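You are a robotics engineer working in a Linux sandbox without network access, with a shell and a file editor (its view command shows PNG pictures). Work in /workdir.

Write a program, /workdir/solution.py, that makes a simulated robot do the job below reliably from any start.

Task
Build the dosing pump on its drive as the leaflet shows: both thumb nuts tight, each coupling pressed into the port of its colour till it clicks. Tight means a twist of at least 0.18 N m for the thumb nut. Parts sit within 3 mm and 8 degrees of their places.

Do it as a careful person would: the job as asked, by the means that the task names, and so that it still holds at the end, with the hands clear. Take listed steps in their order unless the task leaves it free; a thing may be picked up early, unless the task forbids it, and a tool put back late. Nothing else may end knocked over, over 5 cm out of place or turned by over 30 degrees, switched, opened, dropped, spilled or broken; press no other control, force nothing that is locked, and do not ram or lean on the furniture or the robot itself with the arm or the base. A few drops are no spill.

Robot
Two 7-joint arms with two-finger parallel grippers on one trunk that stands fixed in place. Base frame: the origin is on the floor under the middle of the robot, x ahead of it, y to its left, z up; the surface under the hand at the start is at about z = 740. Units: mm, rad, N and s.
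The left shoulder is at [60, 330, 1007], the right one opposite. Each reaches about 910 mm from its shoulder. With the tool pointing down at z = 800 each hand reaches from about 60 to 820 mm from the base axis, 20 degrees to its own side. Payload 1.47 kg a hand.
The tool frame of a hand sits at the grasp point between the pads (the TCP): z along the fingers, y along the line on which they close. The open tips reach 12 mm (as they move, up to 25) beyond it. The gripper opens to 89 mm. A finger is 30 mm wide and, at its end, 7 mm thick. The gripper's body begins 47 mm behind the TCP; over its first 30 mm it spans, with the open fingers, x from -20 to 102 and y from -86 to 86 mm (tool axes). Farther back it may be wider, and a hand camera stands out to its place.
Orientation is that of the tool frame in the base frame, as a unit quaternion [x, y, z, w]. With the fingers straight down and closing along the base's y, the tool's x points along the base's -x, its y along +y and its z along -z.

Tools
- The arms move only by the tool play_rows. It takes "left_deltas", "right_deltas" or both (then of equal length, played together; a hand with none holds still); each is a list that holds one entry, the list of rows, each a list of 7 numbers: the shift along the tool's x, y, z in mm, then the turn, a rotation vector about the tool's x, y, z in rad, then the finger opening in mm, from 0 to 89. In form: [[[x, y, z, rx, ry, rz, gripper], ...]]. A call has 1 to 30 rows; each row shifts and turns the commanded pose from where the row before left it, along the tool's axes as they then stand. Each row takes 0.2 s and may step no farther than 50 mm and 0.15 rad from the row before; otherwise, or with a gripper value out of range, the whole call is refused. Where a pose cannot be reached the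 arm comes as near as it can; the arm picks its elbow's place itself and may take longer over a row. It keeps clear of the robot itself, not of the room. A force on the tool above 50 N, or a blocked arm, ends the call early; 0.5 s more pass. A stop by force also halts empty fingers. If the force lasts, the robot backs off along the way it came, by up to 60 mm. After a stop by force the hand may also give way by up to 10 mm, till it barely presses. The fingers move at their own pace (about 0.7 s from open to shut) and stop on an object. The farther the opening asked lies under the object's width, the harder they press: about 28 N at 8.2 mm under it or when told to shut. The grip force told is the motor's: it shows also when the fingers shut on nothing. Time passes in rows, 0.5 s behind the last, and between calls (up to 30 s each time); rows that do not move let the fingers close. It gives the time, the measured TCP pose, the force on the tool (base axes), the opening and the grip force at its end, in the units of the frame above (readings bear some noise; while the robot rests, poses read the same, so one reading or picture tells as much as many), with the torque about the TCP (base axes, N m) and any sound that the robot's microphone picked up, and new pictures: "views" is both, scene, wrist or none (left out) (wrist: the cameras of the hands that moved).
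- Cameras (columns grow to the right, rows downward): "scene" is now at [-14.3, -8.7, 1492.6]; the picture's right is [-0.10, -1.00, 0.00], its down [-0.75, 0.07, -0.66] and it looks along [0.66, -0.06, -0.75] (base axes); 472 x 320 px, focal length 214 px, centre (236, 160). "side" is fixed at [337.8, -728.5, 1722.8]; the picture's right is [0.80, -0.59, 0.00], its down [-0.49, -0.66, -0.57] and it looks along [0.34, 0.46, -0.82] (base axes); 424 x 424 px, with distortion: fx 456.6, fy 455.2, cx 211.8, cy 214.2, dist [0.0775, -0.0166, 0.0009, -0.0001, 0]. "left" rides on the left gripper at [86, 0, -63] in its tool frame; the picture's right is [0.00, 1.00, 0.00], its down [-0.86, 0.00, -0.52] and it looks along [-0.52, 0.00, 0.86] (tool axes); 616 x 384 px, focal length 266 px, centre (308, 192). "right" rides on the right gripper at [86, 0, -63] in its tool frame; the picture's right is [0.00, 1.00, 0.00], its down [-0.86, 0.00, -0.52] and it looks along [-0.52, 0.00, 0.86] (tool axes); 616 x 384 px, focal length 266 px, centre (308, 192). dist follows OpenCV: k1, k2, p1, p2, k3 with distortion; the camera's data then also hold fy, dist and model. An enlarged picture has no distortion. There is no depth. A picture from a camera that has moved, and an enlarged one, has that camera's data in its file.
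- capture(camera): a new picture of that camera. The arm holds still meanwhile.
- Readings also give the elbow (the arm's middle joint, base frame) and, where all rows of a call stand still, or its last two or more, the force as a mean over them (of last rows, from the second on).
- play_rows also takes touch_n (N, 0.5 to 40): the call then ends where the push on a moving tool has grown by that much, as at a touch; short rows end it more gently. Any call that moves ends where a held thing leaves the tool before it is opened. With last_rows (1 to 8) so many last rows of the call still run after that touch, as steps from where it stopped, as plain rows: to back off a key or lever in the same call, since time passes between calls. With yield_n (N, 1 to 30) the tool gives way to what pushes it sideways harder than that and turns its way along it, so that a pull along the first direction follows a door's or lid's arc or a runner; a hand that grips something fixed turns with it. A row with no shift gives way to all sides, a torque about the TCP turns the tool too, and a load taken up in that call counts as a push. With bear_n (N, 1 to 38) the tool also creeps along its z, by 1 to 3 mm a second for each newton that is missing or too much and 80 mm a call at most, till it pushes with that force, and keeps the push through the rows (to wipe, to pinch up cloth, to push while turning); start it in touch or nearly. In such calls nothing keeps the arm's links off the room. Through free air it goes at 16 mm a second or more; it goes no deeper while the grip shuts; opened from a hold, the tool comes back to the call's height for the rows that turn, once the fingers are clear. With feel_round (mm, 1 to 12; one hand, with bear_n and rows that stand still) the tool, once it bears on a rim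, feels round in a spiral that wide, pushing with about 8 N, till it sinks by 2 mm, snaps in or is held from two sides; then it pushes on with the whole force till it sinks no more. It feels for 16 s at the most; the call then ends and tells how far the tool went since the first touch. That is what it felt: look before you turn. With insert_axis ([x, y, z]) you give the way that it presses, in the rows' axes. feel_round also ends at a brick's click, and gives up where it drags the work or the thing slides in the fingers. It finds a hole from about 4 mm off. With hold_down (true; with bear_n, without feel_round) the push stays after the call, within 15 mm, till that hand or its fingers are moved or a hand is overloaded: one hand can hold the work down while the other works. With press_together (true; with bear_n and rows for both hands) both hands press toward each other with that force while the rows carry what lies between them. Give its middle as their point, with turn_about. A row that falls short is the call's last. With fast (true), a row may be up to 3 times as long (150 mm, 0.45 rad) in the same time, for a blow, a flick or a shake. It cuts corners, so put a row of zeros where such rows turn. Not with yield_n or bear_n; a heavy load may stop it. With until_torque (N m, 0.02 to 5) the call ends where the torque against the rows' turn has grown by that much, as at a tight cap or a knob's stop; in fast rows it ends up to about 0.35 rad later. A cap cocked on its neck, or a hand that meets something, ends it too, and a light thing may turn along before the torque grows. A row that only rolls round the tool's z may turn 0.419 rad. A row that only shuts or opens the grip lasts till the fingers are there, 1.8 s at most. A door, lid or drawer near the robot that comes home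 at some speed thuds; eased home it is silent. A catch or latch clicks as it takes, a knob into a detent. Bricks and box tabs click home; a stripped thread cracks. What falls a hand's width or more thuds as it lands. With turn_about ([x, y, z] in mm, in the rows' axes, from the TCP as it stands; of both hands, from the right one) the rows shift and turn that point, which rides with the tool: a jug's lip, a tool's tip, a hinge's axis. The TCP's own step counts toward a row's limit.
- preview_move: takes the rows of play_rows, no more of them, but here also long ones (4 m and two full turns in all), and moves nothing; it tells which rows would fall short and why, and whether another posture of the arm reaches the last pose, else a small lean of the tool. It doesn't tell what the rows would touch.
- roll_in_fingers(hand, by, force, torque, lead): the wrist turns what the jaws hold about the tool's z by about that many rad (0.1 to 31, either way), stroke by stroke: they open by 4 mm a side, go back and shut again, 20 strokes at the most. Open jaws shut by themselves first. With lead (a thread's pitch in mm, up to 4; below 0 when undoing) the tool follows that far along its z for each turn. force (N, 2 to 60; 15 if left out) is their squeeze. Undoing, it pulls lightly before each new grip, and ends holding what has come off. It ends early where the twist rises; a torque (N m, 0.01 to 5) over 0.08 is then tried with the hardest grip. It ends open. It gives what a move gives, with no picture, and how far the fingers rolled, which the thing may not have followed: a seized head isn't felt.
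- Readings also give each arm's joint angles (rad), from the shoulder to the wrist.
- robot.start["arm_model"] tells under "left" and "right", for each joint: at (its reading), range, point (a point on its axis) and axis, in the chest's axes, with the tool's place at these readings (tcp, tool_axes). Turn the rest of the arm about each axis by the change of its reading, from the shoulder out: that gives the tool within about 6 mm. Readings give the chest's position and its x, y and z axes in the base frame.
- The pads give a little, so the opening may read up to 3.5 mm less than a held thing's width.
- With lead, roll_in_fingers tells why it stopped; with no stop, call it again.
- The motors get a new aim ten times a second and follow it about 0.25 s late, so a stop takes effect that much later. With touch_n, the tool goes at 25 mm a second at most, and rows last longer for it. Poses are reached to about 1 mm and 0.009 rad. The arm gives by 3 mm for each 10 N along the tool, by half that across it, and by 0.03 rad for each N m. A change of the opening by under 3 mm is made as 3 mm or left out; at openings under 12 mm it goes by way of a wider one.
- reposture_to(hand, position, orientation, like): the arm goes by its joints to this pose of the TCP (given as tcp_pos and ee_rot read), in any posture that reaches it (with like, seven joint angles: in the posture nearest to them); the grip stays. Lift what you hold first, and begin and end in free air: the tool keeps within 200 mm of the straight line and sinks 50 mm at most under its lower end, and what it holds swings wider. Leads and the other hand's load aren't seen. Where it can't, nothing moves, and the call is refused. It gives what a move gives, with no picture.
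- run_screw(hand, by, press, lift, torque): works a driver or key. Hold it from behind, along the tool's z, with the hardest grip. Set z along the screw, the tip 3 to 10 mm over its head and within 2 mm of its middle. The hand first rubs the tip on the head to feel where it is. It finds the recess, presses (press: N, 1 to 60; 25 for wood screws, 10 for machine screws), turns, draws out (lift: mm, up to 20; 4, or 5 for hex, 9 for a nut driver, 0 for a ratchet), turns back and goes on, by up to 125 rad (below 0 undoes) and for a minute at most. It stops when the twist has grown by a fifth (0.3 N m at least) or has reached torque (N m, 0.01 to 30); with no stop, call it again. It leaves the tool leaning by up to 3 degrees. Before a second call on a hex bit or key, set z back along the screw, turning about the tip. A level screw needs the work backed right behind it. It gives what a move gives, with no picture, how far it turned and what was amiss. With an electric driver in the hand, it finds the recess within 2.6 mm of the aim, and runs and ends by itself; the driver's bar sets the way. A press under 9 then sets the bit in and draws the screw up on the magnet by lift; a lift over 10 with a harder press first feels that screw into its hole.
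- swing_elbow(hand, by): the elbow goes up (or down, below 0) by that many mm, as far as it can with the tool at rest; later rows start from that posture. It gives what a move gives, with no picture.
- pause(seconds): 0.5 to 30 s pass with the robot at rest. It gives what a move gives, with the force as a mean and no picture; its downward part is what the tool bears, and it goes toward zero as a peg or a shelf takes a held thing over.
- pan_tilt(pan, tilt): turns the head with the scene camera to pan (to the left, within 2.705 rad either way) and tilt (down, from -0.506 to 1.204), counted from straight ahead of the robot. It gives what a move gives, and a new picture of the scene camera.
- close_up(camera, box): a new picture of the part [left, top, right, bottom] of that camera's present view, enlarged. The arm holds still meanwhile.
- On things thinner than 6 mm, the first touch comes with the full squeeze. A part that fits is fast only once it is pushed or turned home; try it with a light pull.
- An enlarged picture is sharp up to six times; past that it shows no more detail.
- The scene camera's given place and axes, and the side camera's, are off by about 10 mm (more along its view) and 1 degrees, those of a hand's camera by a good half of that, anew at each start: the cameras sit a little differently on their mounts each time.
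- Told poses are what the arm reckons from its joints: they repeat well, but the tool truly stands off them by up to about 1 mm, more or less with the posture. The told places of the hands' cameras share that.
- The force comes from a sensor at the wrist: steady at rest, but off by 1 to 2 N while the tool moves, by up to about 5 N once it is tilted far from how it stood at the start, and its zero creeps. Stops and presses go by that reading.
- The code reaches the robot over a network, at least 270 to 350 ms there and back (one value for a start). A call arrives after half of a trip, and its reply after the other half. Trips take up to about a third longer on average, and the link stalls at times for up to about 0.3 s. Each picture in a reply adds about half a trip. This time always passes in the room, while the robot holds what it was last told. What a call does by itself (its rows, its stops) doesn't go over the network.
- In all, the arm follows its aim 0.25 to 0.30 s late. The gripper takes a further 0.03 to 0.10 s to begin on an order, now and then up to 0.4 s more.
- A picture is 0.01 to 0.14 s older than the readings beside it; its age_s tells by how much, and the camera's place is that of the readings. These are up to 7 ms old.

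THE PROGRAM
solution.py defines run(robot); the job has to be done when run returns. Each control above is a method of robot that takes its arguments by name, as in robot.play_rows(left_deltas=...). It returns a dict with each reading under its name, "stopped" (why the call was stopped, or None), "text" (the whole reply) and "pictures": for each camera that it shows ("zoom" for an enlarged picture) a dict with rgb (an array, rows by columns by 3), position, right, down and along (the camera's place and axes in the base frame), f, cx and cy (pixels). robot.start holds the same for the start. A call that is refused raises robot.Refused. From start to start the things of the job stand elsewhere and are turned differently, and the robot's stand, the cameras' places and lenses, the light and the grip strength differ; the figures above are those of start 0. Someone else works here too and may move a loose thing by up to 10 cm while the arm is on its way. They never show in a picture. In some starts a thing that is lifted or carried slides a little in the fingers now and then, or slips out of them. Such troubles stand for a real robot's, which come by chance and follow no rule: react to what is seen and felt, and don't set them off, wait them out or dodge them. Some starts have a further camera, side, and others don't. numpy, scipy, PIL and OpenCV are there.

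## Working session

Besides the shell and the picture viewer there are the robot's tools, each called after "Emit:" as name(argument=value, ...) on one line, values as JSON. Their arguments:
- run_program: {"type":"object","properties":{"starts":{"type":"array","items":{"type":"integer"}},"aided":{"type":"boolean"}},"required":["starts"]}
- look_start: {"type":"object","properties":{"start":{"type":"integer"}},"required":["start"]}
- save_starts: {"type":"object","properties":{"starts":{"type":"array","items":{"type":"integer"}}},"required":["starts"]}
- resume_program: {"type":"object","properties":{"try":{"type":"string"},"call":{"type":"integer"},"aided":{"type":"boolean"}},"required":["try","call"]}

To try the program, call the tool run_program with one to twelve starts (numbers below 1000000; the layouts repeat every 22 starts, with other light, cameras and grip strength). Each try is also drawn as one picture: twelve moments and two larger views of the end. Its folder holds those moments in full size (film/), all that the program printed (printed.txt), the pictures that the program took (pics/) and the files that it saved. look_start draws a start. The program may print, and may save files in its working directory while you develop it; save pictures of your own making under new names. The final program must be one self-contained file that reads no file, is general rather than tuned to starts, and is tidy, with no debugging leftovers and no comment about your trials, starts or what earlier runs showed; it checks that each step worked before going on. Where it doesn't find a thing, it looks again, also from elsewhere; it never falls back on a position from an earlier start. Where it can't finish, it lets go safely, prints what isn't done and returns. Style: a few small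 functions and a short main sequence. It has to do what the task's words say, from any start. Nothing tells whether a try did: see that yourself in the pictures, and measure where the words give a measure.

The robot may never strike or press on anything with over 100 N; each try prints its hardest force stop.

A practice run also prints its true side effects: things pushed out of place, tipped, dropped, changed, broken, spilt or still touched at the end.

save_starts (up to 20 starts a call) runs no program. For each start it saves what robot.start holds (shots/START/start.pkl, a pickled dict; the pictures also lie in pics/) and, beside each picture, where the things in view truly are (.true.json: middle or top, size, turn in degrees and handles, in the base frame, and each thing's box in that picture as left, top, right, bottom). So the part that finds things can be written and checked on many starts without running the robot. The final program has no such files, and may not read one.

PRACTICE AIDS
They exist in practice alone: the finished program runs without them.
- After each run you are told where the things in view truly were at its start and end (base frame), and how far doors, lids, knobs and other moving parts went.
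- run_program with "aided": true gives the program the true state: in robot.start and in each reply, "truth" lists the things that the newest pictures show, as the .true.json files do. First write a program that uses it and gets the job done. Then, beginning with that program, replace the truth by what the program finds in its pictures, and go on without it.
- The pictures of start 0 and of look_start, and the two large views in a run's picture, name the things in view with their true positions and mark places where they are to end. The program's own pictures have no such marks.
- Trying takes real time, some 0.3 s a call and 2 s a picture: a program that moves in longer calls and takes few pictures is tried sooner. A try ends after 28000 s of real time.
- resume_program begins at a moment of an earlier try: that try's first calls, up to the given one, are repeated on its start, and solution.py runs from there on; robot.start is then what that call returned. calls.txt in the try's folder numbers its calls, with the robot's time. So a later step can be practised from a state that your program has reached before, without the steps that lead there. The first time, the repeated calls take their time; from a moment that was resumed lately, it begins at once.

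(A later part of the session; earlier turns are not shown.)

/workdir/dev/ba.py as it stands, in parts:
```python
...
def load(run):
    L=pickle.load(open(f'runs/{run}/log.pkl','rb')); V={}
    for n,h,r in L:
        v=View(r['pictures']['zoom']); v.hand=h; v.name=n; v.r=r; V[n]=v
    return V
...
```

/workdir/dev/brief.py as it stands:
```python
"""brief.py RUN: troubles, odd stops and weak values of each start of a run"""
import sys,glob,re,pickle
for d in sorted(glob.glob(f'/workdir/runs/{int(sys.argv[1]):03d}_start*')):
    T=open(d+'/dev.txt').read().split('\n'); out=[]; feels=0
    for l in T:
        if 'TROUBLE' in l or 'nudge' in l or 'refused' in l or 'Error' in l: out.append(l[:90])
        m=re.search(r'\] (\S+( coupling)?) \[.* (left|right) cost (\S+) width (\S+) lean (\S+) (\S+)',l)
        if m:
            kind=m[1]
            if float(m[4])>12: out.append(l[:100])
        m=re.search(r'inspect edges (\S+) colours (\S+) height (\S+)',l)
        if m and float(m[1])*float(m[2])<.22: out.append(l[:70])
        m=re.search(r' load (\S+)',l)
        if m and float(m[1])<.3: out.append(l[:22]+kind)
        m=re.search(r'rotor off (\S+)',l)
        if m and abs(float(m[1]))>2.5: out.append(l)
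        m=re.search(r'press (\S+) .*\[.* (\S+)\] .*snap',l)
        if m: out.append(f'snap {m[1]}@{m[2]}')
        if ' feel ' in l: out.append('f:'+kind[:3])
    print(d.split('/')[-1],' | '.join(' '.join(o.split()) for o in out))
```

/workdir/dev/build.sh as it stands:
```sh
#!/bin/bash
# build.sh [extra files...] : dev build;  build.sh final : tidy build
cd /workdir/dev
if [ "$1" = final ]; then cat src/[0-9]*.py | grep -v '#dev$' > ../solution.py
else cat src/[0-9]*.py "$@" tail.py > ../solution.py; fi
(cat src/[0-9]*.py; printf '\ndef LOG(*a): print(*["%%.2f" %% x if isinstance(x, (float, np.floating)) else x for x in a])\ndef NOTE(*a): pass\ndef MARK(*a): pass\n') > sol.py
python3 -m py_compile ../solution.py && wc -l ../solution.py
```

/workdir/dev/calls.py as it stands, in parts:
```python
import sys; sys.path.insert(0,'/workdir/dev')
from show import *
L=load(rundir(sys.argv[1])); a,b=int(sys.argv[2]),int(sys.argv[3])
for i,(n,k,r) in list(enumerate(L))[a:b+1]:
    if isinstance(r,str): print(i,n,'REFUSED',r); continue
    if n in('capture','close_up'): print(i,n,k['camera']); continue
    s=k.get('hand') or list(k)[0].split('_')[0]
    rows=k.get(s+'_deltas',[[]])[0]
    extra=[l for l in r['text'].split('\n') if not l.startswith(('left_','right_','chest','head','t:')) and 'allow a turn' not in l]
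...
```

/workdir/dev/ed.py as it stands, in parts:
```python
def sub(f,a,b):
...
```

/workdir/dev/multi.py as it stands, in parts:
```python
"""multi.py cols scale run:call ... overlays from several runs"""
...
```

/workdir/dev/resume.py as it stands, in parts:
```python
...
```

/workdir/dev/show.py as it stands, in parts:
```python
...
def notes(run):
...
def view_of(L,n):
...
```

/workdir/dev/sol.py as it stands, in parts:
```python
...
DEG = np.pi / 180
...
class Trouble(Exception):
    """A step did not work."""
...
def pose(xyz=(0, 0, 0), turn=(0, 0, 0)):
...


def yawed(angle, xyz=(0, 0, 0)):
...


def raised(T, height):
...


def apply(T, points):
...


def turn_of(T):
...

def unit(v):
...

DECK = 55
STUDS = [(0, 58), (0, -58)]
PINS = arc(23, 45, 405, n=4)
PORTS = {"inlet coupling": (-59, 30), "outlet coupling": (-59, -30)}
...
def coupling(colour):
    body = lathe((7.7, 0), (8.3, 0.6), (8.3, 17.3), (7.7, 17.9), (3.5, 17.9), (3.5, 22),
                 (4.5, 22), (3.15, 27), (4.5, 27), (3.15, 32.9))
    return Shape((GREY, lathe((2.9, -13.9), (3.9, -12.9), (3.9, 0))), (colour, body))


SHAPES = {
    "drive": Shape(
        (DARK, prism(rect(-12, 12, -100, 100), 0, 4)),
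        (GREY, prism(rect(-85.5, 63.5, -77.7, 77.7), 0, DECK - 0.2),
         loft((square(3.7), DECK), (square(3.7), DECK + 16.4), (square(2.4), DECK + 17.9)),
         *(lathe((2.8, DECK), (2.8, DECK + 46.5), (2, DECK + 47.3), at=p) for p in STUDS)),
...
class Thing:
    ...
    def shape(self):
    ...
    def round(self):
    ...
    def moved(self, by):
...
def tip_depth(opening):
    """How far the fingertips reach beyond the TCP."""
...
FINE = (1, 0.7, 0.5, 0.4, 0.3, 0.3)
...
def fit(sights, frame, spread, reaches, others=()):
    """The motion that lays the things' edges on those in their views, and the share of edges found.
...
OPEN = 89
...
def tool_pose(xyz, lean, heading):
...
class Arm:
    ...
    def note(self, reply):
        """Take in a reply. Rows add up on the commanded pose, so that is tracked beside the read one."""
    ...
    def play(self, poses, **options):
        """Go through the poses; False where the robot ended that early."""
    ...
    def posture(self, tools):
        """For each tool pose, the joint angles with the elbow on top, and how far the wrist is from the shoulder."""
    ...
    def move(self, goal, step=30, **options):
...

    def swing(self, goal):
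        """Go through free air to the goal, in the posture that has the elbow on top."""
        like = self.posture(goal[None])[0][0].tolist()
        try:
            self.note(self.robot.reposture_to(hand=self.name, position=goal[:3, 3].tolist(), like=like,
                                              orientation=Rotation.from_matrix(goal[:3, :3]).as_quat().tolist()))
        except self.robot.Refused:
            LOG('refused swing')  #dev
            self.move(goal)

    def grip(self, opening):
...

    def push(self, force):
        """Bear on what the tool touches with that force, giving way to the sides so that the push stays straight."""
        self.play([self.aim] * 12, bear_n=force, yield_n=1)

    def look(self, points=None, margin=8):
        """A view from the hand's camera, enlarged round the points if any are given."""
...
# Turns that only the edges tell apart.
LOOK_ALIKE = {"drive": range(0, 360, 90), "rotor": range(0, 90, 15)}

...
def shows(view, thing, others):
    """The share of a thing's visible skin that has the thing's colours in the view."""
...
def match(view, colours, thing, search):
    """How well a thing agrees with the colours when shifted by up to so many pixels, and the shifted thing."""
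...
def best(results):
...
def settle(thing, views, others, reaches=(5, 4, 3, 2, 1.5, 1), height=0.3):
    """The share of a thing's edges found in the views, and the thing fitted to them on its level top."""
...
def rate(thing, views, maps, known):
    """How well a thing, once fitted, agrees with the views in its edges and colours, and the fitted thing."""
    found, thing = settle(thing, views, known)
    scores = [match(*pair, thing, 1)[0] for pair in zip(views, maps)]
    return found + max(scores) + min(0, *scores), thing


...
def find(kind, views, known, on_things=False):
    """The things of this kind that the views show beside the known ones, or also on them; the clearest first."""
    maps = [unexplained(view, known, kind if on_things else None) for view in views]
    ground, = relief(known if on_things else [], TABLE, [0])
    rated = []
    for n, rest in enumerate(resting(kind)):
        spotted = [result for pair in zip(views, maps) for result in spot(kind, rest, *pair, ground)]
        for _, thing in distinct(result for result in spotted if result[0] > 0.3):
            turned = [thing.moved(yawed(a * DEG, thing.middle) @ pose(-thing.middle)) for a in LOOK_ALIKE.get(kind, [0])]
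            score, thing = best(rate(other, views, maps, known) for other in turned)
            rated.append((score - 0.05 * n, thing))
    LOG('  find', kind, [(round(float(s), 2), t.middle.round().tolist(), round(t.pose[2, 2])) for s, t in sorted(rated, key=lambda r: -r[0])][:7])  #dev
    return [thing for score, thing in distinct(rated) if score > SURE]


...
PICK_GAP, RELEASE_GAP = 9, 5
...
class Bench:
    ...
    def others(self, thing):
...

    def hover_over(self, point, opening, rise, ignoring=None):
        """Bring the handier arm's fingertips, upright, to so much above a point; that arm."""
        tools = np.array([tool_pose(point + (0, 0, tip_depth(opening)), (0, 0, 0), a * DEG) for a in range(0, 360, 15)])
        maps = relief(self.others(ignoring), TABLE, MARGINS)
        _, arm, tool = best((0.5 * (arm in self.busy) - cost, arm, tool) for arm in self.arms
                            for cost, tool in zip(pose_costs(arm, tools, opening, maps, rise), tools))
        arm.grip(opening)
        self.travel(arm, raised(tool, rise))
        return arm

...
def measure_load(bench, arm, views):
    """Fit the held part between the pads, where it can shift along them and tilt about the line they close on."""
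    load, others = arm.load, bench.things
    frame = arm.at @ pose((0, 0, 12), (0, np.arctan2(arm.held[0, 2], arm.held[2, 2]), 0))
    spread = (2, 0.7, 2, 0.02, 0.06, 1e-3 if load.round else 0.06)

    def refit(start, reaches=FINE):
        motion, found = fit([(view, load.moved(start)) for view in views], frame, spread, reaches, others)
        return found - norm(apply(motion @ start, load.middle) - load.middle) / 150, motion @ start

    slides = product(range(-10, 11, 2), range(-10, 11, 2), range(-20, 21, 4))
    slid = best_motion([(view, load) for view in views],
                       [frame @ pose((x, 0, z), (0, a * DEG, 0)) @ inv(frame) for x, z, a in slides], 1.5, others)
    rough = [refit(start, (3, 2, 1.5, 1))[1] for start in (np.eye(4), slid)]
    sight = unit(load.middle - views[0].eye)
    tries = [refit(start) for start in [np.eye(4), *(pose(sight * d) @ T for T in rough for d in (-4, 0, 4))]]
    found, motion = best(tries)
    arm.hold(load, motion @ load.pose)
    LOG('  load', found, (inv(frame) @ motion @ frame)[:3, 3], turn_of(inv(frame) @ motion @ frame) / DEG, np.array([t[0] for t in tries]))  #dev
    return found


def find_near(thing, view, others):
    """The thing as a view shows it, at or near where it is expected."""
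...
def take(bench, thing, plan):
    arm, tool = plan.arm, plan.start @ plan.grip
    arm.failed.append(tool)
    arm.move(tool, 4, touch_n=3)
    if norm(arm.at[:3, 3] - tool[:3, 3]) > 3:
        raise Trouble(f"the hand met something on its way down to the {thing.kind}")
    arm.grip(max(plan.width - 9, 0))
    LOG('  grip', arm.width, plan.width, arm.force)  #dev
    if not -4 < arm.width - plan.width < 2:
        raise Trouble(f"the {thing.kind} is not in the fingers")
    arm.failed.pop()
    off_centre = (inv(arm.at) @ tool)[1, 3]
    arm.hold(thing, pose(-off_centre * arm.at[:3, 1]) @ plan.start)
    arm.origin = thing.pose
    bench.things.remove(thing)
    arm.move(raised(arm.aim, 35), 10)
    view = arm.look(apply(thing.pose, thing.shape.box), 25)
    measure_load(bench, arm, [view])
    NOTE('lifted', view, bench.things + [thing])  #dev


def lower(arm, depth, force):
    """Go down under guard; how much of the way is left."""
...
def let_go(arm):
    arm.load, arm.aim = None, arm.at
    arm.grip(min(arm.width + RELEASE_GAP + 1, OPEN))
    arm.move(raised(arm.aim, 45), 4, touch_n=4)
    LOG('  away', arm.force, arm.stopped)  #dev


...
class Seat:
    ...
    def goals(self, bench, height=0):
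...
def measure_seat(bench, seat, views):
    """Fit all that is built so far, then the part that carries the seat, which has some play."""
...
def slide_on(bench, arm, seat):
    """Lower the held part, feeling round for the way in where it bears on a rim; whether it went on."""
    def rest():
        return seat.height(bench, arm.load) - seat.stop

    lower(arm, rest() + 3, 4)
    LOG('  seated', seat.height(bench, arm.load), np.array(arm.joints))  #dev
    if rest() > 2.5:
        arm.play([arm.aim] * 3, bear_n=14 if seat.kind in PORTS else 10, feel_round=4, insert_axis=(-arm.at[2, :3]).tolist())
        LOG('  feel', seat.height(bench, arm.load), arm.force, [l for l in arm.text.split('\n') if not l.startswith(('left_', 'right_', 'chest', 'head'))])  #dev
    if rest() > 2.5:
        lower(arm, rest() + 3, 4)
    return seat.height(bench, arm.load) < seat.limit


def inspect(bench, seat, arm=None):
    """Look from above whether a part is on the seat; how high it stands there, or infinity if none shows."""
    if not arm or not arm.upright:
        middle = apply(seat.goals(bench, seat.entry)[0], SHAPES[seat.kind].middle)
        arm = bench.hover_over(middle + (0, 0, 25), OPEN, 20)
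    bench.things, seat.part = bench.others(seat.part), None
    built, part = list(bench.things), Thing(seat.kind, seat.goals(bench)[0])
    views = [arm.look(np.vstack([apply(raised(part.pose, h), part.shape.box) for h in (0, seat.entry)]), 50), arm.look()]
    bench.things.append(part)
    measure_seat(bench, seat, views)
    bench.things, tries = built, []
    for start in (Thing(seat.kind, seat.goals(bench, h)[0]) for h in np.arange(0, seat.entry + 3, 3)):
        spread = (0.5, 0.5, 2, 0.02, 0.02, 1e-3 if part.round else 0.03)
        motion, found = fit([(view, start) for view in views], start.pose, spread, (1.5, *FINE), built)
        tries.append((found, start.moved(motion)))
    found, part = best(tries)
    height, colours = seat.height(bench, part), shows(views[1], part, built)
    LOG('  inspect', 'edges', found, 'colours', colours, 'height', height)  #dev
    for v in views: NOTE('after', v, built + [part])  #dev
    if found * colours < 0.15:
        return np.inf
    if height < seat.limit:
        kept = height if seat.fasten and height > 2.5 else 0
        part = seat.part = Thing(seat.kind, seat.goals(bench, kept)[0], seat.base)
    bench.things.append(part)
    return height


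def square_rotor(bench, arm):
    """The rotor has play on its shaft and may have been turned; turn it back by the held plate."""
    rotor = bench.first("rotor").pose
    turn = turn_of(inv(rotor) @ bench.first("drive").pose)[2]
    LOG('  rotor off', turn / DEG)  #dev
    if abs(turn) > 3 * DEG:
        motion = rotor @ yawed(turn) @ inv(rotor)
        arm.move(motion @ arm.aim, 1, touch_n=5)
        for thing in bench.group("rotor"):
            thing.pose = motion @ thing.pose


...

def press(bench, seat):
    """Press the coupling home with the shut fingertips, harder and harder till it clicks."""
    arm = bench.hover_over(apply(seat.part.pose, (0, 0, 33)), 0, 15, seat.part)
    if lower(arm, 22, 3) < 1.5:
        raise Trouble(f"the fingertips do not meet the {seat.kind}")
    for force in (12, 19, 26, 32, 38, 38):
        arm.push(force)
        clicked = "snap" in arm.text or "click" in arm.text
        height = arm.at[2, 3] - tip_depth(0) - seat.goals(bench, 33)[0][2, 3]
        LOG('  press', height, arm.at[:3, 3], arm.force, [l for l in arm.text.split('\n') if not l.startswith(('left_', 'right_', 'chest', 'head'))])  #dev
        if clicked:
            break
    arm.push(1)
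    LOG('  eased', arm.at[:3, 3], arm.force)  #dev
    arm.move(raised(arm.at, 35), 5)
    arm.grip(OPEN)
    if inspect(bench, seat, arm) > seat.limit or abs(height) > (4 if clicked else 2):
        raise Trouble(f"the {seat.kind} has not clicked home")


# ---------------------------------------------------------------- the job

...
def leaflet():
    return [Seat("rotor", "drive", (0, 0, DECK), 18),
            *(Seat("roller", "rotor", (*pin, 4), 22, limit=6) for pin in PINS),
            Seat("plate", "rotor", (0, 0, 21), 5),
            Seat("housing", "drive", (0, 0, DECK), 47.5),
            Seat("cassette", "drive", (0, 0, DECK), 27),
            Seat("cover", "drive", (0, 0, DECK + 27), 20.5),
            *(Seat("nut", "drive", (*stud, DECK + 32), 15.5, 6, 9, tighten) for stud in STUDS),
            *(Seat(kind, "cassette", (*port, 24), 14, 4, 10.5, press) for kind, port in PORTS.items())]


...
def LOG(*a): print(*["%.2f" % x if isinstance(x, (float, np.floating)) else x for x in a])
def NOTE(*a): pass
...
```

```bash
cd /workdir/dev; cat > /tmp/e3.py <<'EOF'
from ed import sub
# arm
sub('3_arm.py', '''    def swing(self, goal):
        """Go through free air to the goal, in the posture that has the elbow on top."""
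        like = self.posture(goal[None])[0][0].tolist()
''', '''    def swing(self, goal, like=None):
        """Go through free air to the goal, in a posture like the given one or else with the elbow on top."""
        like = like or self.posture(goal[None])[0][0].tolist()
''')
sub('3_arm.py', '''    def push(self, force):
        """Bear on what the tool touches with that force, giving way to the sides so that the push stays straight."""
        self.play([self.aim] * 12, bear_n=force, yield_n=1)
''', '''    def push(self, force, rows=12, **options):
        """Bear straight down on what the tool touches."""
        self.play([self.aim] * rows, bear_n=force, insert_axis=(-self.at[2, :3]).tolist(), **options)

    def relax(self):
        """Make the present pose the commanded one, so that no push is left in the arm."""
        self.aim = self.at
        self.swing(self.at, list(self.joints))
''')
# finding
sub('4_find.py', '''"rotor": range(0, 90, 15)}''', '''"rotor": range(-44, 45, 8)}''')
sub('4_find.py', '''    found, thing = settle(thing, views, known)
    scores = [match(*pair, thing, 1)[0] for pair in zip(views, maps)]
    return found + max(scores) + min(0, *scores), thing
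''', '''    rated = []
    for turn in LOOK_ALIKE.get(thing.kind, [0]):
        found, fitted = settle(thing.moved(yawed(turn * DEG, thing.middle) @ pose(-thing.middle)), views, known)
        scores = [match(*pair, fitted, 1)[0] for pair in zip(views, maps)]
        rated.append((found + max(scores) + min(0, *scores), fitted))
    return best(rated)
''')
sub('4_find.py', '''            turned = [thing.moved(yawed(a * DEG, thing.middle) @ pose(-thing.middle)) for a in LOOK_ALIKE.get(kind, [0])]
            score, thing = best(rate(other, views, maps, known) for other in turned)
''', '''            score, thing = rate(thing, views, maps, known)
''')
# job
sub('6_job.py', '''    def hover_over(self, point, opening, rise, ignoring=None):
        """Bring the handier arm's fingertips, upright, to so much above a point; that arm."""
        tools = np.array([tool_pose(point + (0, 0, tip_depth(opening)), (0, 0, 0), a * DEG) for a in range(0, 360, 15)])
''', '''    def hover_over(self, point, opening, rise, ignoring=None, headings=range(0, 360, 15)):
        """Bring the handier arm's fingertips, upright, to so much above a point; that arm."""
        tools = np.array([tool_pose(point + (0, 0, tip_depth(opening)), (0, 0, 0), a * DEG) for a in headings])
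''')
sub('6_job.py', '''    rough = [refit(start, (3, 2, 1.5, 1))[1] for start in (np.eye(4), slid)]
    sight = unit(load.middle - views[0].eye)
    tries = [refit(start) for start in [np.eye(4), *(pose(sight * d) @ T for T in rough for d in (-4, 0, 4))]]
''', '''    rough = [refit(start, (3, 2, 1.5, 1))[1] for start in (np.eye(4), slid)]
    sight = unit(load.middle - views[0].eye)
    tries = [refit(start) for start in [np.eye(4), *(pose(sight * d) @ T for T in rough for d in (-4, 0, 4))]]
    for turn in (-18, -9, 9, 18) if load.kind == "rotor" else ():
        tries.append(refit(load.pose @ yawed(turn * DEG) @ inv(load.pose), (2, 1.5, *FINE)))
''')
sub('6_job.py', '''    arm.move(tool, 4, touch_n=3)
    if norm(arm.at[:3, 3] - tool[:3, 3]) > 3:
''', '''    if not arm.move(tool, 4, touch_n=3) and arm.at[2, 3] > tool[2, 3] + 3:
''')
sub('6_job.py', '''    arm.load, arm.aim = None, arm.at
    arm.grip(min(arm.width + RELEASE_GAP + 1, OPEN))
    arm.move(raised(arm.aim, 45), 4, touch_n=4)
    LOG('  away', arm.force, arm.stopped)  #dev
''', '''    """Open the fingers and lift them clear, going on where they brush something."""
    arm.load, arm.aim, clear = None, arm.at, raised(arm.at, 45)
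    arm.grip(min(arm.width + RELEASE_GAP + 1, OPEN))
    for force in (4, 6, 10, 20):
        if arm.move(clear, 4, touch_n=force):
            break
        LOG('  BRUSHED', arm.at[:3, 3] - clear[:3, 3], arm.force)  #dev
''')
sub('6_job.py', '''    """Lower the held part, feeling round for the way in where it bears on a rim; whether it went on."""
    def rest():
        return seat.height(bench, arm.load) - seat.stop

    lower(arm, rest() + 3, 4)
    LOG('  seated', seat.height(bench, arm.load), np.array(arm.joints))  #dev
    if rest() > 2.5:
        arm.play([arm.aim] * 3, bear_n=14 if seat.kind in PORTS else 10, feel_round=4, insert_axis=(-arm.at[2, :3]).tolist())
        LOG('  feel', seat.height(bench, arm.load), arm.force, [l for l in arm.text.split('\\n') if not l.startswith(('left_', 'right_', 'chest', 'head'))])  #dev
    if rest() > 2.5:
        lower(arm, rest() + 3, 4)
    return seat.height(bench, arm.load) < seat.limit
''', '''    """Lower the held part, pushing where it binds and feeling round where it bears on a rim; whether it went on."""
    def height():
        return seat.height(bench, arm.load)

    push = dict(force=12, yield_n=1) if arm.load.round else dict(force=8)
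    lower(arm, height() - seat.stop + 3, 4)
    LOG('  seated', height(), np.array(arm.joints))  #dev
    if height() > seat.stop + 2.5:
        arm.push(**push)
        LOG('  pushed', height(), arm.force)  #dev
        if height() >= seat.limit:
            arm.push(12, rows=3, feel_round=4)
            LOG('  feel', height(), arm.force, [l for l in arm.text.split('\\n') if not l.startswith(('left_', 'right_', 'chest', 'head'))])  #dev
            if height() > seat.stop + 2.5:
                arm.push(**push)
                LOG('  pushed', height(), arm.force)  #dev
        arm.relax()
    return height() < seat.limit
''')
s = open('src/6_job.py').read()
a, b = s.index('def inspect('), s.index('def square_rotor(')
s = s[:a] + '''def sighted(bench, seat, views):
    """The part that the views show on the seat, if any."""
    tries = []
    for start in (Thing(seat.kind, seat.goals(bench, h)[0]) for h in np.arange(0, seat.entry + 3, 3)):
        spread = (0.5, 0.5, 2, 0.02, 0.02, 1e-3 if start.round else 0.03)
        motion, found = fit([(view, start) for view in views], start.pose, spread, (1.5, *FINE), bench.things)
        tries.append((found, start.moved(motion)))
    found, part = best(tries)
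    LOG('  inspect', 'edges', found, 'colours', shows(views[1], part, bench.things), 'height', seat.height(bench, part))  #dev
    for v in views: NOTE('after', v, bench.things + [part])  #dev
    return part if found * shows(views[1], part, bench.things) > 0.15 else None


def touch(bench, seat):
    """Bring the shut fingertips down on the coupling in a port; that arm."""
    arm = bench.hover_over(apply(seat.goals(bench)[0], (0, 0, BARB)), 0, 22, seat.part)
    lower(arm, 28, 3)
    return arm


def touched_height(bench, seat, arm):
    return arm.at[2, 3] - tip_depth(0) - seat.goals(bench, BARB)[0][2, 3]


def straighten(bench, seat):
    """Pinch a coupling that stands crooked in its port from two sides in turn, and push it down each time."""
    for headings in ((0, 180), (90, 270)):
        arm = bench.hover_over(apply(seat.goals(bench)[0], (0, 0, 19)), 50, 38, headings=headings)
        if lower(arm, 38, 3) < 3:
            arm.grip(8)
            LOG('  pinched', arm.width, arm.at[:3, 3], arm.force)  #dev
            if arm.width > 12:
                arm.push(12, yield_n=1)
                LOG('  pushed', arm.at[:3, 3], arm.force)  #dev
                arm.relax()
        let_go(arm)


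def felt(bench, seat):
    """The coupling that the fingertips meet in the port, if any. One that they do not find down in it is set straight."""
    for last in (False, True):
        arm = touch(bench, seat)
        height, met = touched_height(bench, seat, arm), arm.stopped
        LOG('  felt', height, bool(met))  #dev
        arm.move(raised(arm.at, 25 - height), 5)
        if last or met and height < seat.limit:
            return Thing(seat.kind, seat.goals(bench, height)[0]) if met else None
        straighten(bench, seat)


def inspect(bench, seat, arm=None):
    """Find out from above whether a part is on the seat; how high it stands there, or infinity if there is none."""
    if not arm or not arm.upright:
        middle = apply(seat.goals(bench, seat.entry)[0], SHAPES[seat.kind].middle)
        arm = bench.hover_over(middle + (0, 0, 25), OPEN, 20)
    bench.things, seat.part = bench.others(seat.part), None
    part = Thing(seat.kind, seat.goals(bench)[0])
    views = [arm.look(np.vstack([apply(raised(part.pose, h), part.shape.box) for h in (0, seat.entry)]), 50), arm.look()]
    bench.things.append(part)
    measure_seat(bench, seat, views)
    bench.things.remove(part)
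    part = felt(bench, seat) if seat.kind in PORTS else sighted(bench, seat, views)
    if not part:
        return np.inf
    height = seat.height(bench, part)
    if height < seat.limit:
        kept = height if seat.fasten and height > 2.5 else 0
        part = seat.part = Thing(seat.kind, seat.goals(bench, kept)[0], seat.base)
    bench.things.append(part)
    return height


''' + s[b:]
a, b = s.index('def press('), s.index('# ---------------------------------------------------------------- the job')
s = s[:a] + '''def press(bench, seat):
    """Press the coupling home with the shut fingertips, harder and harder till it clicks."""
    arm = touch(bench, seat)
    if not arm.stopped:
        raise Trouble(f"the fingertips do not meet the {seat.kind}")
    for force in (12, 19, 26, 32, 38, 38):
        arm.push(force, yield_n=1)
        clicked, height = "snap" in arm.text or "click" in arm.text, touched_height(bench, seat, arm)
        LOG('  press', height, arm.at[:3, 3], arm.force, [l for l in arm.text.split('\\n') if not l.startswith(('left_', 'right_', 'chest', 'head'))])  #dev
        if clicked or height > seat.limit:
            break
    arm.relax()
    LOG('  eased', arm.at[:3, 3], arm.force)  #dev
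    arm.move(raised(arm.at, 35), 5)
    if abs(height) > (4 if clicked else 2):
        raise Trouble(f"the {seat.kind} has not clicked home")


''' + s[b:]
open('src/6_job.py', 'w').write(s)
sub('6_job.py', '14, 4, 10.5, press)', '14, 3, 9, press)')
sub('1_geometry.py', 'DECK = 55\n', 'DECK, BARB = 55, 32.9\n')
sub('1_geometry.py', '(4.5, 27), (3.15, 32.9))', '(4.5, 27), (3.15, BARB))')
EOF
PYTHONPATH=. python3 /tmp/e3.py && ./build.sh; sed -i "s/if 'TROUBLE' in l or/if 'TROUBLE' in l or 'BRUSHED' in l or 'pinched' in l or/" brief.py
cat > /tmp/q.py <<'EOF'
import sys; sys.path.insert(0,'/workdir/dev')
from show import *
import sol
L,N,M=notes('32_26')
for n in N:
    if n['tag']=='hover' and n['call'] in (34,98):
        v,things=view_of(L,n); t=things[0]
        for d in (0,13,-13,30):
            u=t.moved(yawed(d*DEG,t.middle)@pose(-t.middle)); s=find_near(u,v,things[1:]); print(d,np.degrees(turn_of(s.pose)[2])%90)
class A:
    def hold(s,t,w): t.pose=w
class B: pass
for n in N:
    if n['tag']=='lifted' and n['call'] in (38,102):
        v,things=view_of(L,n); a=A(); a.load=things[-1]; a.at=v.tool; a.held=inv(a.at)@a.load.pose; b=B(); b.things=things[:-1]
        measure_load(b,a,[v])
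EOF
OMP_NUM_THREADS=1 python3 /tmp/q.py
```

```text
1514 ../solution.py
  seen 1.46 [475.82 -15.03 752.39] [-0.16  0.1  -0.06]
0 27.337953296016494
  seen 1.45 [475.82 -15.04 752.39] [-0.15  0.1  -0.06]
13 27.505990264211192
  seen 1.45 [475.82 -15.04 752.39] [-0.16  0.1  -0.06]
-13 27.44632059614314
  seen 1.46 [475.82 -15.03 752.4 ] [-0.16  0.11 -0.05]
30 27.054837930003444
  seen 1.45 [474.99 -12.97 752.3 ] [-0.1   0.02 -0.16]
0 32.288289866020385
  seen 1.44 [474.98 -12.97 752.29] [-0.11  0.02 -0.17]
13 32.32466860582045
  seen 1.44 [474.99 -12.97 752.3 ] [-0.1   0.02 -0.17]
-13 32.27720399054259
  seen 1.46 [475.   -12.97 752.3 ] [-0.09  0.02 -0.17]
30 32.17724828169358
  load 0.41 [-0.3  -0.03  0.52] [0.21 0.45 9.9 ] [0.31 0.16 0.32 0.2  0.16 0.32 0.2  0.26 0.26 0.41 0.32]
  load 0.44 [ 0.01 -0.02 -0.01] [ 0.   -0.   -0.06] [0.44 0.3  0.44 0.27 0.26 0.24 0.24 0.27 0.32 0.35 0.29]
```

```bash
cd /workdir/dev; cat > /tmp/x.py <<'EOF'

_build, _first = build, [True]
def build(bench, seat):
    if _first.pop() if _first else False:
        for a in bench.arms:
            a.note(a.robot.start); a.aim = a.at; a.opening = round(a.width)
        bench.busy = set(bench.arms)
        bench.things = [t for t in bench.things if t.kind != seat.kind]
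        LOG('first', inspect(bench, seat))
    _build(bench, seat)
EOF
python3 resume.py 32_22 10 /tmp/x.py
```

```text
1526 ../solution.py
032_start22 240
```

Emit:
resume_program(try="032_start22", call=270)

```text
start 22: the program ran to its end; ended at 2623 s after 699 calls; force stops 1, the hardest at 50 N; side effects: none; picture: runs/035_start22/film.png
truly, at the start (base frame, mm): pump rotor middle [767.0, -26.0, 753.0], turned 16.0 degrees; pump roller middle [493.0, -6.0, 748.0], turned -146.0 degrees; pump roller middle [762.0, 278.0, 748.0], turned 8.0 degrees; pump roller middle [684.0, 204.0, 748.0], turned -94.0 degrees; rotor plate middle [647.0, 151.0, 750.0], turned -177.0 degrees; pump housing middle [541.0, -414.0, 753.0], turned 110.0 degrees; tube cassette middle [692.0, -618.0, 752.0], turned 88.0 degrees; pump cover middle [785.0, -371.0, 750.0], turned -88.0 degrees; thumb nut middle [556.0, -85.0, 749.0], turned 77.0 degrees; thumb nut middle [550.0, 7.0, 749.0], turned -37.0 degrees; inlet coupling middle [824.0, 126.0, 748.0], turned -76.0 degrees; outlet coupling middle [564.0, 249.0, 748.0], turned -39.0 degrees; coupling holder middle [769.0, 97.0, 751.0], turned -120.0 degrees
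truly, at the end (base frame, mm): pump rotor middle [660.0, -159.0, 808.0], turned 0.0 degrees; pump roller middle [644.0, -143.0, 807.0], turned -30.0 degrees; pump roller middle [643.0, -176.0, 807.0], turned -108.0 degrees; pump roller middle [676.0, -175.0, 807.0], turned -135.0 degrees; rotor plate middle [660.0, -159.0, 826.0], turned 180.0 degrees; pump housing middle [665.0, -159.0, 808.0], turned -91.0 degrees; tube cassette middle [646.0, -159.0, 807.0], turned -90.0 degrees; pump cover middle [666.0, -159.0, 832.0], turned -90.0 degrees; thumb nut middle [660.0, -218.0, 835.0], turned 122.0 degrees; thumb nut middle [660.0, -102.0, 835.0], turned -58.0 degrees; inlet coupling middle [602.0, -129.0, 829.0], turned -48.0 degrees; outlet coupling middle [602.0, -189.0, 829.0], turned -22.0 degrees
inlet coupling, try 1: cannot find the inlet coupling
inlet coupling, try 2: cannot find the inlet coupling
inlet coupling, try 3: cannot find the inlet coupling
inlet coupling, try 4: cannot find the inlet coupling
inlet coupling, try 5: cannot find the inlet coupling
inlet coupling, try 6: cannot find the inlet coupling
inlet coupling, try 7: the inlet coupling slipped out of the fingers
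outlet coupling, try 1: the outlet coupling is not in the fingers
calls 700 cpu 121
```

Emit:
resume_program(try="032_start22", call=289)

```text
start 22: the program ran to its end; ended at 1454 s after 158 calls; force stops 1, the hardest at 50 N; side effects: none; picture: runs/036_start22/film.png
truly, at the start (base frame, mm): pump rotor middle [767.0, -26.0, 753.0], turned 16.0 degrees; pump roller middle [493.0, -6.0, 748.0], turned -146.0 degrees; pump roller middle [762.0, 278.0, 748.0], turned 8.0 degrees; pump roller middle [684.0, 204.0, 748.0], turned -94.0 degrees; rotor plate middle [647.0, 151.0, 750.0], turned -177.0 degrees; pump housing middle [541.0, -414.0, 753.0], turned 110.0 degrees; tube cassette middle [692.0, -618.0, 752.0], turned 88.0 degrees; pump cover middle [785.0, -371.0, 750.0], turned -88.0 degrees; thumb nut middle [556.0, -85.0, 749.0], turned 77.0 degrees; thumb nut middle [550.0, 7.0, 749.0], turned -37.0 degrees; inlet coupling middle [824.0, 126.0, 748.0], turned -76.0 degrees; outlet coupling middle [564.0, 249.0, 748.0], turned -39.0 degrees; coupling holder middle [769.0, 97.0, 751.0], turned -120.0 degrees
truly, at the end (base frame, mm): pump rotor middle [660.0, -159.0, 808.0], turned 0.0 degrees; pump roller middle [644.0, -143.0, 807.0], turned -30.0 degrees; pump roller middle [643.0, -176.0, 807.0], turned -108.0 degrees; pump roller middle [676.0, -175.0, 807.0], turned -135.0 degrees; rotor plate middle [660.0, -159.0, 826.0], turned 180.0 degrees; pump housing middle [665.0, -159.0, 808.0], turned -91.0 degrees; tube cassette middle [646.0, -158.0, 807.0], turned -90.0 degrees; pump cover middle [666.0, -159.0, 832.0], turned -90.0 degrees; thumb nut middle [660.0, -218.0, 835.0], turned 122.0 degrees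; thumb nut middle [660.0, -102.0, 835.0], turned -58.0 degrees; inlet coupling middle [602.0, -129.0, 828.0], turned 49.0 degrees; outlet coupling middle [602.0, -189.0, 828.0], turned -171.0 degrees
inlet coupling, try 1: cannot find the inlet coupling
calls 159 cpu 13
```

```bash
cd /workdir; cut -c1-220 runs/035_start22/dev.txt | head -50; echo; cut -c1-200 runs/036_start22/dev.txt | grep -v '  find' | head -50; python3 dev/calls.py 35_22 1 36 | cut -c1-200
```

```text
[7]   seat drive 0.51 [-1.23 -0.11 -0.27] [-0.22  0.35  0.32]
[7]   seat cassette 0.77 [-0.11  0.46 -0.05] [ 0.03 -0.    0.32]
[10]   lower 28 left 18.19 [0.1 0.  0.5] True
[10]   felt 12.06 True
[14]   lower 38 left -1.30 [0.2 0.3 0.2] False
[15]   pinched 16.80 [ 599.7 -128.9  859. ] [-0.2  0.   0.5]
[16]   pushed [ 600.3 -128.9  857.1] [ 0.1  0.  11.4]
[22]   lower 38 left -1.24 [-0.2  0.6  0.2] False
[23]   pinched 17.20 [ 601.  -128.9  859.4] [0.3 0.3 0.7]
[24]   pushed [ 601.8 -128.7  857.4] [ 1.1  0.6 10.4]
[30]   lower 28 left -0.51 [-0.1 -0.2  0. ] False
[30]   felt -6.54 False
[31] first inf
[31] TROUBLE cannot find the inlet coupling
[39]   seat drive 0.50 [-0.14 -0.37 -0.98] [-0.48  0.03  0.23]
[39]   seat cassette 0.66 [0.34 0.27 0.16] [-0.02  0.05 -0.22]
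[42]   lower 28 left -0.72 [-0.2  0.1 -0.1] False
[42]   felt -6.72 False
[46]   lower 38 left -0.87 [-0.1  0.4  0.9] False
[47]   pinched 8.40 [ 600.8 -129.5  857.7] [-0.1  0.2  0.1]
[52]   lower 38 left -0.75 [-0.3  0.2 -0.2] False
[53]   pinched 9.20 [ 601.  -128.6  858.8] [-0.1  0.2 -0.4]
[58]   lower 28 left -1.04 [-0.5  0.4  0.3] False
[58]   felt -6.92 False
[80]   find holder [(1.47, [769.0, 98.0, 751.0], 1), (0.8, [1039.0, 20.0, 751.0], 1), (0.74, [561.0, 458.0, 751.0], 1)]
[80]   find inlet coupling []
[80]   find outlet coupling [(1.34, [565.0, 249.0, 748.0], 0)]
[80]   find inlet coupling [(0.83, [606.0, -153.0, 826.0], 0), (0.58, [605.0, -123.0, 826.0], 0), (0.52, [624.0, -110.0, 834.0], 0), (0.52, [632.0, -220.0, 834.0], 0), (0.48, [617.0, -219.0, 834.0], 0), (0.46, [683.0, -1
[98]   find holder [(1.5, [770.0, 97.0, 750.0], 1), (0.78, [241.0, -229.0, 752.0], 1), (0.72, [243.0, 212.0, 751.0], 1), (0.44, [225.0, -36.0, 751.0], 1), (0.43, [224.0, 31.0, 751.0], 1)]
[98]   find inlet coupling []
[98]   find outlet coupling [(1.34, [565.0, 249.0, 748.0], 0)]
[98]   find inlet coupling [(0.67, [604.0, -136.0, 825.0], 0), (0.61, [606.0, -162.0, 825.0], 0), (0.6, [605.0, -121.0, 825.0], 0), (0.55, [636.0, -99.0, 833.0], 0), (0.46, [707.0, -165.0, 834.0], 0), (0.42, [635.0, -112
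[116]   find holder [(1.57, [770.0, 97.0, 750.0], 1), (0.94, [760.0, 81.0, 752.0], 1), (0.89, [244.0, 45.0, 751.0], 1), (0.71, [244.0, -193.0, 751.0], 1), (0.68, [241.0, -378.0, 751.0], 1), (0.15, [580.0, -765.0, 751.0],
[116]   find inlet coupling []
[116]   find outlet coupling [(1.45, [565.0, 249.0, 748.0], 0)]
[116]   find inlet coupling [(0.6, [605.0, -162.0, 825.0], 0), (0.56, [602.0, -123.0, 826.0], 0), (0.53, [635.0, -207.0, 834.0], 0), (0.51, [618.0, -211.0, 834.0], 0), (0.49, [621.0, -190.0, 834.0], 0), (0.44, [618.0, -1
[117] TROUBLE cannot find the inlet coupling
[121]   seat drive 0.41 [-0.02 -0.44  0.23] [-0.38  0.11  0.01]
[121]   seat cassette 0.73 [ 0.56 -1.03  0.06] [-0.    0.02 -0.06]
[124]   lower 28 left 0.37 [-0.2  0.2 -0.1] False
[124]   felt -5.31 False
[128]   lower 38 left -0.64 [-0.1  0.3  0.5] False
[129]   pinched 7.60 [ 601.6 -129.9  859.6] [-0.1  0.5  0.3]
[134]   lower 38 left -1.52 [-0.3  0.7 -0.1] False
[135]   pinched 9.20 [ 602.  -130.3  859.3] [0.5 0.6 2.3]
[140]   lower 28 left -1.19 [-0.1  0.2 -0.1] False
[140]   felt -7.31 False
[161]   find holder [(1.44, [769.0, 97.0, 752.0], 1), (0.95, [563.0, 458.0, 751.0], 1), (0.89, [1036.0, 19.0, 751.0], 1)]
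[161]   find inlet coupling []
[161]   find outlet coupling [(1.33, [565.0, 249.0, 748.0], 0)]

[6]   seat drive 0.46 [-1.24 -0.65 -1.03] [-0.31  0.07  0.47]
[6]   seat cassette 0.73 [ 0.6  -0.18  0.12] [-0.01  0.04 -0.5 ]
[9]   lower 28 left 18.48 [-0.3  0.7  1. ] True
[9]   felt 12.45 True
[13]   lower 38 left -1.33 [-0.3  0.2  0.4] False
[14]   pinched 16.80 [ 601.6 -129.6  858.7] [-0.2 -0.1  0.4]
[15]   pushed [ 601.9 -129.5  857.2] [ 0.4  0.5 11.4]
[21]   lower 38 left -1.35 [0.  0.6 0.1] False
[22]   pinched 8.00 [ 601.8 -129.3  858.6] [0.2 0.3 0.1]
[27]   lower 28 left -0.72 [0.  0.4 0.3] False
[27]   felt -6.75 False
[28] first inf
[28] TROUBLE cannot find the inlet coupling
[36]   seat drive 0.54 [-0.2  -0.05 -0.41] [-0.57 -0.01  0.08]
[36]   seat cassette 0.76 [0.22 0.22 0.09] [ 0.01  0.04 -0.04]
[39]   lower 28 left -0.83 [-0.1 -0.1 -0.2] False
[39]   felt -6.94 False
[43]   lower 38 left -1.22 [-0.2  0.1 -0.1] False
[44]   pinched 8.00 [ 602.  -129.6  858.3] [-0.2  0.2  0. ]
[49]   lower 38 left -1.34 [-0.2  0.2  0.4] False
[50]   pinched 7.60 [ 601.9 -129.5  858.3] [-0.1  0.   0.1]
[55]   lower 28 left -1.49 [-0.1  0.5 -0.1] False
[55]   felt -7.54 False
[78] inlet coupling [ 388.39 -136.    747.48] left cost 4.14 width 16.80 lean 10.00 direct
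[81]   seen 1.45 [ 390.29 -136.35  747.66] [ 1.9  -0.35  0.18]
[83]   grip 16.80 16.80 [ 0.3  0.  -0.4]
[85]   load 0.58 [-0.12  0.41 -0.18] [0.15 0.86 0.  ] [0.58 0.57 0.57 0.56 0.21 0.16 0.15]
[89]   load 0.54 [-0.1  -0.34  0.38] [ 0.01 -0.29 -0.  ] [0.53 0.54 0.53 0.5  0.54 0.53 0.5 ]
[89]   change [ 1.01 -0.69 -0.56] [-0.12  0.42  0.32]
[90]   miss [-0.2  -0.96 -0.5 ] False
[91]   lower 17.02 left 12.12 [-0.4 -0.6  0.9] True
[91]   seated 11.72 [ 0.99  0.91  0.06  1.5  -1.7   1.29 -0.74]
[92]   pushed 10.10 [-1.6 -0.2 11.9]
[93]   feel 6.60 [-1.  -0.3  1.1] ['t: 1283.4', "left joints allow a turn about the tool's z of: [2.269, -3.665]", 'the left tool went since the first touch: [-3.5, 0.4, -3.4]', 'stopped in row 3 (lef
[94]   pushed 6.53 [-1.3 -0.5 11.1]
[104]   seat drive 0.40 [-0.02 -0.18  0.82] [-0.38  0.47 -0.1 ]
[104]   seat cassette 0.75 [-1.77  0.66 -0.05] [ 0.03 -0.    1.11]
[107]   lower 28 left 12.83 [0.2 0.5 0.4] True
[107]   felt 6.89 True
[111]   lower 28 left 13.03 [-0.1  0.9  0.7] True
[112]   press 6.59 [ 601.1 -128.7  882.4] [-0.5  0.  11.5] ['t: 1333.1', "right joints allow a turn about the tool's z of: [3.142, -3.665]"]
[113]   press 5.79 [ 600.8 -128.7  881.6] [-0.7  0.  18.8] ['t: 1336.3', "right joints allow a turn about the tool's z of: [3.142, -3.665]"]
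[114]   press 4.99 [ 600.3 -128.7  880.8] [-0.7  0.7 25.1] ['t: 1339.6', "right joints allow a turn about the tool's z of: [3.142, -3.665]"]
[115]   press 0.19 [ 600.1 -129.6  876. ] [-0.9 -0.2 31.8] ['t: 1342.8', "right joints allow a turn about the tool's z of: [3.142, -3.665]", 'heard: snap']
[116]   eased [ 599.8 -130.2  876.5] [-0.7 -0.2  1.2]
[117] outlet coupling [565.34 249.42 747.7 ] left cost 4.29 width 16.80 lean 0.00 direct
[121]   seen 1.48 [563.5  248.77 747.5 ] [-1.84 -0.65 -0.21]
[123]   grip 16.80 16.80 [-0.5  0.3  0. ]
[125]   load 0.49 [0.56 0.27 0.35] [-0.18  0.06 -0.  ] [0.48 0.47 0.49 0.46 0.47 0.49 0.46]
[129]   load 0.47 [-0.36 -0.29 -0.69] [ 0.11 -0.26  0.  ] [0.47 0.47 0.47 0.45 0.47 0.47 0.45]
1 play_rows right 3 open 89.0 {} 1005.8 [540.0, -539.9, 930.2] w 88.8 g 0.1 F [-0.5, 0.1, -0.1]  []
2 play_rows left 30 open 23.0 {} 1012.7 [557.3, 261.1, 911.2] w 22.8 g 0.0 F [0.1, -0.1, -0.3]  []
3 play_rows left 16 open 23.0 {} 1016.8 [541.0, 540.1, 928.3] w 22.8 g 0.1 F [0.1, 0.1, -0.5]  []
4 reposture_to left 0 open  {} 1018.0 [539.4, 539.8, 929.8] w 22.8 g 0.1 F [0.4, 0.1, -0.6]  []
5 play_rows right 24 open 89.0 {} 1023.7 [602.1, -128.7, 898.4] w 88.8 g 0.2 F [0.0, 0.4, 0.3]  []
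6 close_up right
7 capture right
8 play_rows right 3 open 0.0 {} 1027.8 [602.1, -128.9, 898.5] w 0.0 g 18.7 F [0.1, 0.4, 0.3]  []
9 play_rows right 4 open 0.0 {} 1029.5 [600.8, -129.7, 897.3] w 0.0 g 19.3 F [0.2, 0.1, 0.1]  []
10 play_rows right 19 open 0.0 {'touch_n': 3} 1032.3 [600.8, -128.8, 888.0] w 0.0 g 22.0 F [0.1, 0.0, 0.5]  ["stopped in row 10 (right hand): the force on the tool changed by as much as was asked; the
11 play_rows right 3 open 0.0 {} 1033.7 [600.3, -129.1, 900.9] w 0.0 g 19.0 F [-0.2, 0.1, -0.2]  []
12 play_rows right 3 open 50.0 {} 1035.7 [600.4, -129.2, 900.9] w 50.0 g 0.2 F [-0.1, 0.0, 0.2]  []
13 play_rows right 5 open 50.0 {} 1037.6 [599.4, -129.3, 898.4] w 50.0 g 0.1 F [0.0, 0.1, 0.2]  []
14 play_rows right 26 open 50.0 {'touch_n': 3} 1043.7 [599.8, -128.8, 859.1] w 50.0 g 0.0 F [0.2, 0.3, 0.2]  []
15 play_rows right 3 open 8.0 {} 1045.5 [599.7, -128.9, 859.0] w 16.8 g 20.4 F [-0.2, 0.0, 0.5]  []
16 play_rows right 12 open 8.0 {'bear_n': 12, 'insert_axis': [-0.003993944084782814, 0.006003915945176374, 0.9999740003639949], 'yield_n': 1} 1048.8 [600.3, -128.9, 857.1] w 16.8 g 20.0 F [0.1, 0.0, 1
17 reposture_to right 0 open  {} 1049.8 [600.3, -129.0, 857.5] w 16.8 g 20.1 F [0.3, -0.3, 0.9]  []
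18 play_rows right 3 open 22.8 {} 1051.7 [600.3, -129.0, 857.5] w 22.8 g 0.0 F [0.0, 0.0, 0.0]  []
19 play_rows right 12 open 22.8 {'touch_n': 4} 1054.9 [600.9, -129.2, 901.7] w 22.8 g 0.0 F [0.0, 0.1, -0.1]  []
20 play_rows right 3 open 50.0 {} 1056.9 [600.9, -129.3, 901.6] w 49.6 g 0.1 F [0.3, 0.3, -0.4]  []
21 play_rows right 15 open 50.0 {} 1060.8 [601.3, -128.7, 898.1] w 49.6 g 0.1 F [-0.1, 0.3, -0.1]  []
22 play_rows right 26 open 50.0 {'touch_n': 3} 1066.9 [601.0, -128.9, 859.1] w 49.6 g 0.0 F [-0.2, 0.6, 0.2]  []
23 play_rows right 3 open 8.0 {} 1068.7 [601.0, -128.9, 859.4] w 17.2 g 22.9 F [0.3, 0.3, 0.7]  []
24 play_rows right 12 open 8.0 {'bear_n': 12, 'insert_axis': [-0.001414420082764967, 0.00424326024829413, 0.9999899970291178], 'yield_n': 1} 1072.0 [601.8, -128.7, 857.4] w 16.8 g 22.4 F [1.1, 0.6, 10
25 reposture_to right 0 open  {} 1073.0 [601.5, -128.8, 857.5] w 16.8 g 22.7 F [-0.6, 0.4, 1.1]  []
26 play_rows right 3 open 22.8 {} 1074.7 [601.6, -128.8, 857.5] w 22.8 g 0.0 F [0.1, 0.7, 0.3]  []
27 play_rows right 12 open 22.8 {'touch_n': 4} 1077.9 [601.1, -129.1, 901.4] w 22.8 g 0.1 F [-0.3, 0.3, 0.0]  []
28 play_rows right 3 open 0.0 {} 1079.9 [601.2, -129.1, 901.4] w 0.0 g 22.3 F [-0.3, 0.4, -0.1]  []
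29 play_rows right 13 open 0.0 {} 1083.4 [600.2, -128.4, 897.8] w 0.0 g 22.5 F [0.0, -0.1, 0.4]  []
30 play_rows right 19 open 0.0 {'touch_n': 3} 1088.1 [600.2, -128.6, 869.4] w 0.0 g 22.4 F [-0.1, -0.2, 0.0]  []
31 play_rows right 7 open 0.0 {} 1090.3 [600.1, -128.7, 900.6] w 0.0 g 22.7 F [-0.3, 0.4, 0.0]  []
32 capture right
33 play_rows right 3 open 6.0 {} 1092.5 [600.2, -128.8, 900.3] w 6.0 g 0.1 F [-0.1, 0.2, -0.1]  []
34 play_rows right 12 open 6.0 {'touch_n': 4} 1095.7 [600.1, -129.1, 945.7] w 6.0 g 0.0 F [-0.2, 0.1, -0.3]  []
35 play_rows right 6 open 6.0 {} 1097.8 [599.8, -128.2, 995.8] w 6.0 g 0.1 F [-0.1, 0.5, 0.1]  []
36 play_rows right 3 open 89.0 {} 1099.9 [599.8, -128.4, 995.4] w 88.8 g 0.0 F [0.0, 0.1, 0.0]  []
```

```bash
cd /workdir; python3 dev/multi.py 3 0.8 35_22:6,38,39,120,121 36_22:5; grep -v '  find' runs/035_start22/dev.txt | tail -62 | cut -c1-200 | grep -vE 'seat |lower|miss|change'
```

```text
[529]   pinched 8.40 [ 599.3 -130.2  858.5] [-0.3  0.7 -0.3]
[534]   felt -6.34 False
[557] inlet coupling [ 547.26 -111.98  747.08] left cost 9.85 width 46.80 lean 10.00 relay
[560]   seen 1.07 [ 547.8  -112.43  747.19] [ 0.53 -0.45  0.11]
[562]   grip 46.80 46.80 [ 0.3  0.2 -0.9]
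[564]   load 0.52 [-0.55  0.39 -0.73] [0.53 0.94 0.01] [0.52 0.44 0.49 0.48 0.43 0.49 0.48]
[568] inlet coupling [ 480.   -149.97  748.3 ] left cost 3.47 width 16.80 lean 10.00 direct
[570]   seen 1.50 [ 480.24 -150.91  748.2 ] [ 0.24 -0.94 -0.1 ]
[572]   grip 16.80 16.80 [-0.1  0.3 -1. ]
[574]   load 0.52 [ 0.53  0.57 -0.13] [0.1  1.01 0.  ] [0.44 0.5  0.52 0.37 0.51 0.51 0.34]
[577]   load 0.52 [ 2.28 -0.39 -1.16] [-0.08 -1.27  0.  ] [0.2  0.33 0.34 0.33 0.52 0.51 0.48]
[579]   seated 10.74 [ 0.99  1.16  0.18  1.05 -1.55  1.59 -0.93]
[580]   pushed 5.80 [-2.  -0.4 10.7]
[593]   felt 7.41 True
[598]   press 6.81 [ 601.2 -130.   882.1] [-0.3  0.6 11.3] ['t: 2375.5', "right joints allow a turn about the tool's z of: [3.142, -3.665]"]
[599]   press 6.11 [ 602.5 -129.6  881.4] [ 0.1 -0.4 18.4] ['t: 2378.7', "right joints allow a turn about the tool's z of: [3.142, -3.665]"]
[600]   press 4.81 [ 602.6 -130.6  880.1] [-0.3 -0.5 25.1] ['t: 2382.0', "right joints allow a turn about the tool's z of: [3.491, -3.665]"]
[601]   press 1.51 [ 601.7 -130.2  876.8] [-0.5  0.5  0.8] ['t: 2384.0', "right joints allow a turn about the tool's z of: [3.142, -3.665]", 'heard: snap', 'stops so far: 1, the hardest at 50 N', 'sto
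[602]   eased [ 601.7 -130.1  876.8] [-0.7  0.5  0.3]
[603] outlet coupling [565.32 249.64 747.62] left cost 4.32 width 16.80 lean 0.00 direct
[607]   seen 1.45 [563.74 248.92 747.43] [-1.58 -0.72 -0.18]
[609]   grip 7.60 16.80 [-0.1  0.3 -0.9]
[609] TROUBLE the outlet coupling is not in the fingers
[622]   felt -6.39 False
[627]   pinched 8.00 [ 599.2 -190.8  859.3] [-0.4  0.4 -0.1]
[633]   pinched 8.40 [ 599.5 -190.4  858.5] [-0.4  0.6 -0.3]
[638]   felt -6.39 False
[661] outlet coupling [583.06 185.68 747.47] left cost 4.37 width 16.80 lean 0.00 direct
[663]   seen 1.44 [581.26 185.18 747.28] [-1.8  -0.49 -0.19]
[665]   grip 16.80 16.80 [-0.1 -0.2 -1. ]
[667]   load 0.49 [0.97 0.74 0.37] [-0.43 -0.15  0.  ] [0.46 0.48 0.49 0.46 0.48 0.49 0.44]
[671]   load 0.52 [-0.81 -0.84 -0.56] [ 0.39 -0.58  0.  ] [0.52 0.5  0.52 0.52 0.5  0.52 0.52]
[673]   seated 14.46 [ 1.18  1.22 -0.12  1.08 -1.6   1.39  2.31]
[674]   pushed 14.48 [-2.3 -0.1 11.7]
[675]   feel 5.74 [-1.5 -1.3  0.8] ['t: 2558.5', "left joints allow a turn about the tool's z of: [5.236, -0.698]", 'the left tool went since the first touch: [3.7, 2.5, -8.4]', 'stops so far: 1, the 
[676]   pushed 5.47 [-2.2 -0.3 11.8]
[689]   felt 5.88 True
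[694]   press 5.18 [ 603.3 -188.9  881.3] [-1.1  0.2 12.7] ['t: 2609.4', "right joints allow a turn about the tool's z of: [3.142, -3.665]", 'stops so far: 1, the hardest at 50 N']
[695]   press 0.38 [ 602.1 -189.1  876.5] [-0.4  0.1 14.1] ['t: 2612.6', "right joints allow a turn about the tool's z of: [3.142, -3.665]", 'heard: snap', 'stops so far: 1, the hardest at 50 N']
[696]   eased [ 602.  -189.2  876.7] [-0.2  0.2  0.8]
```

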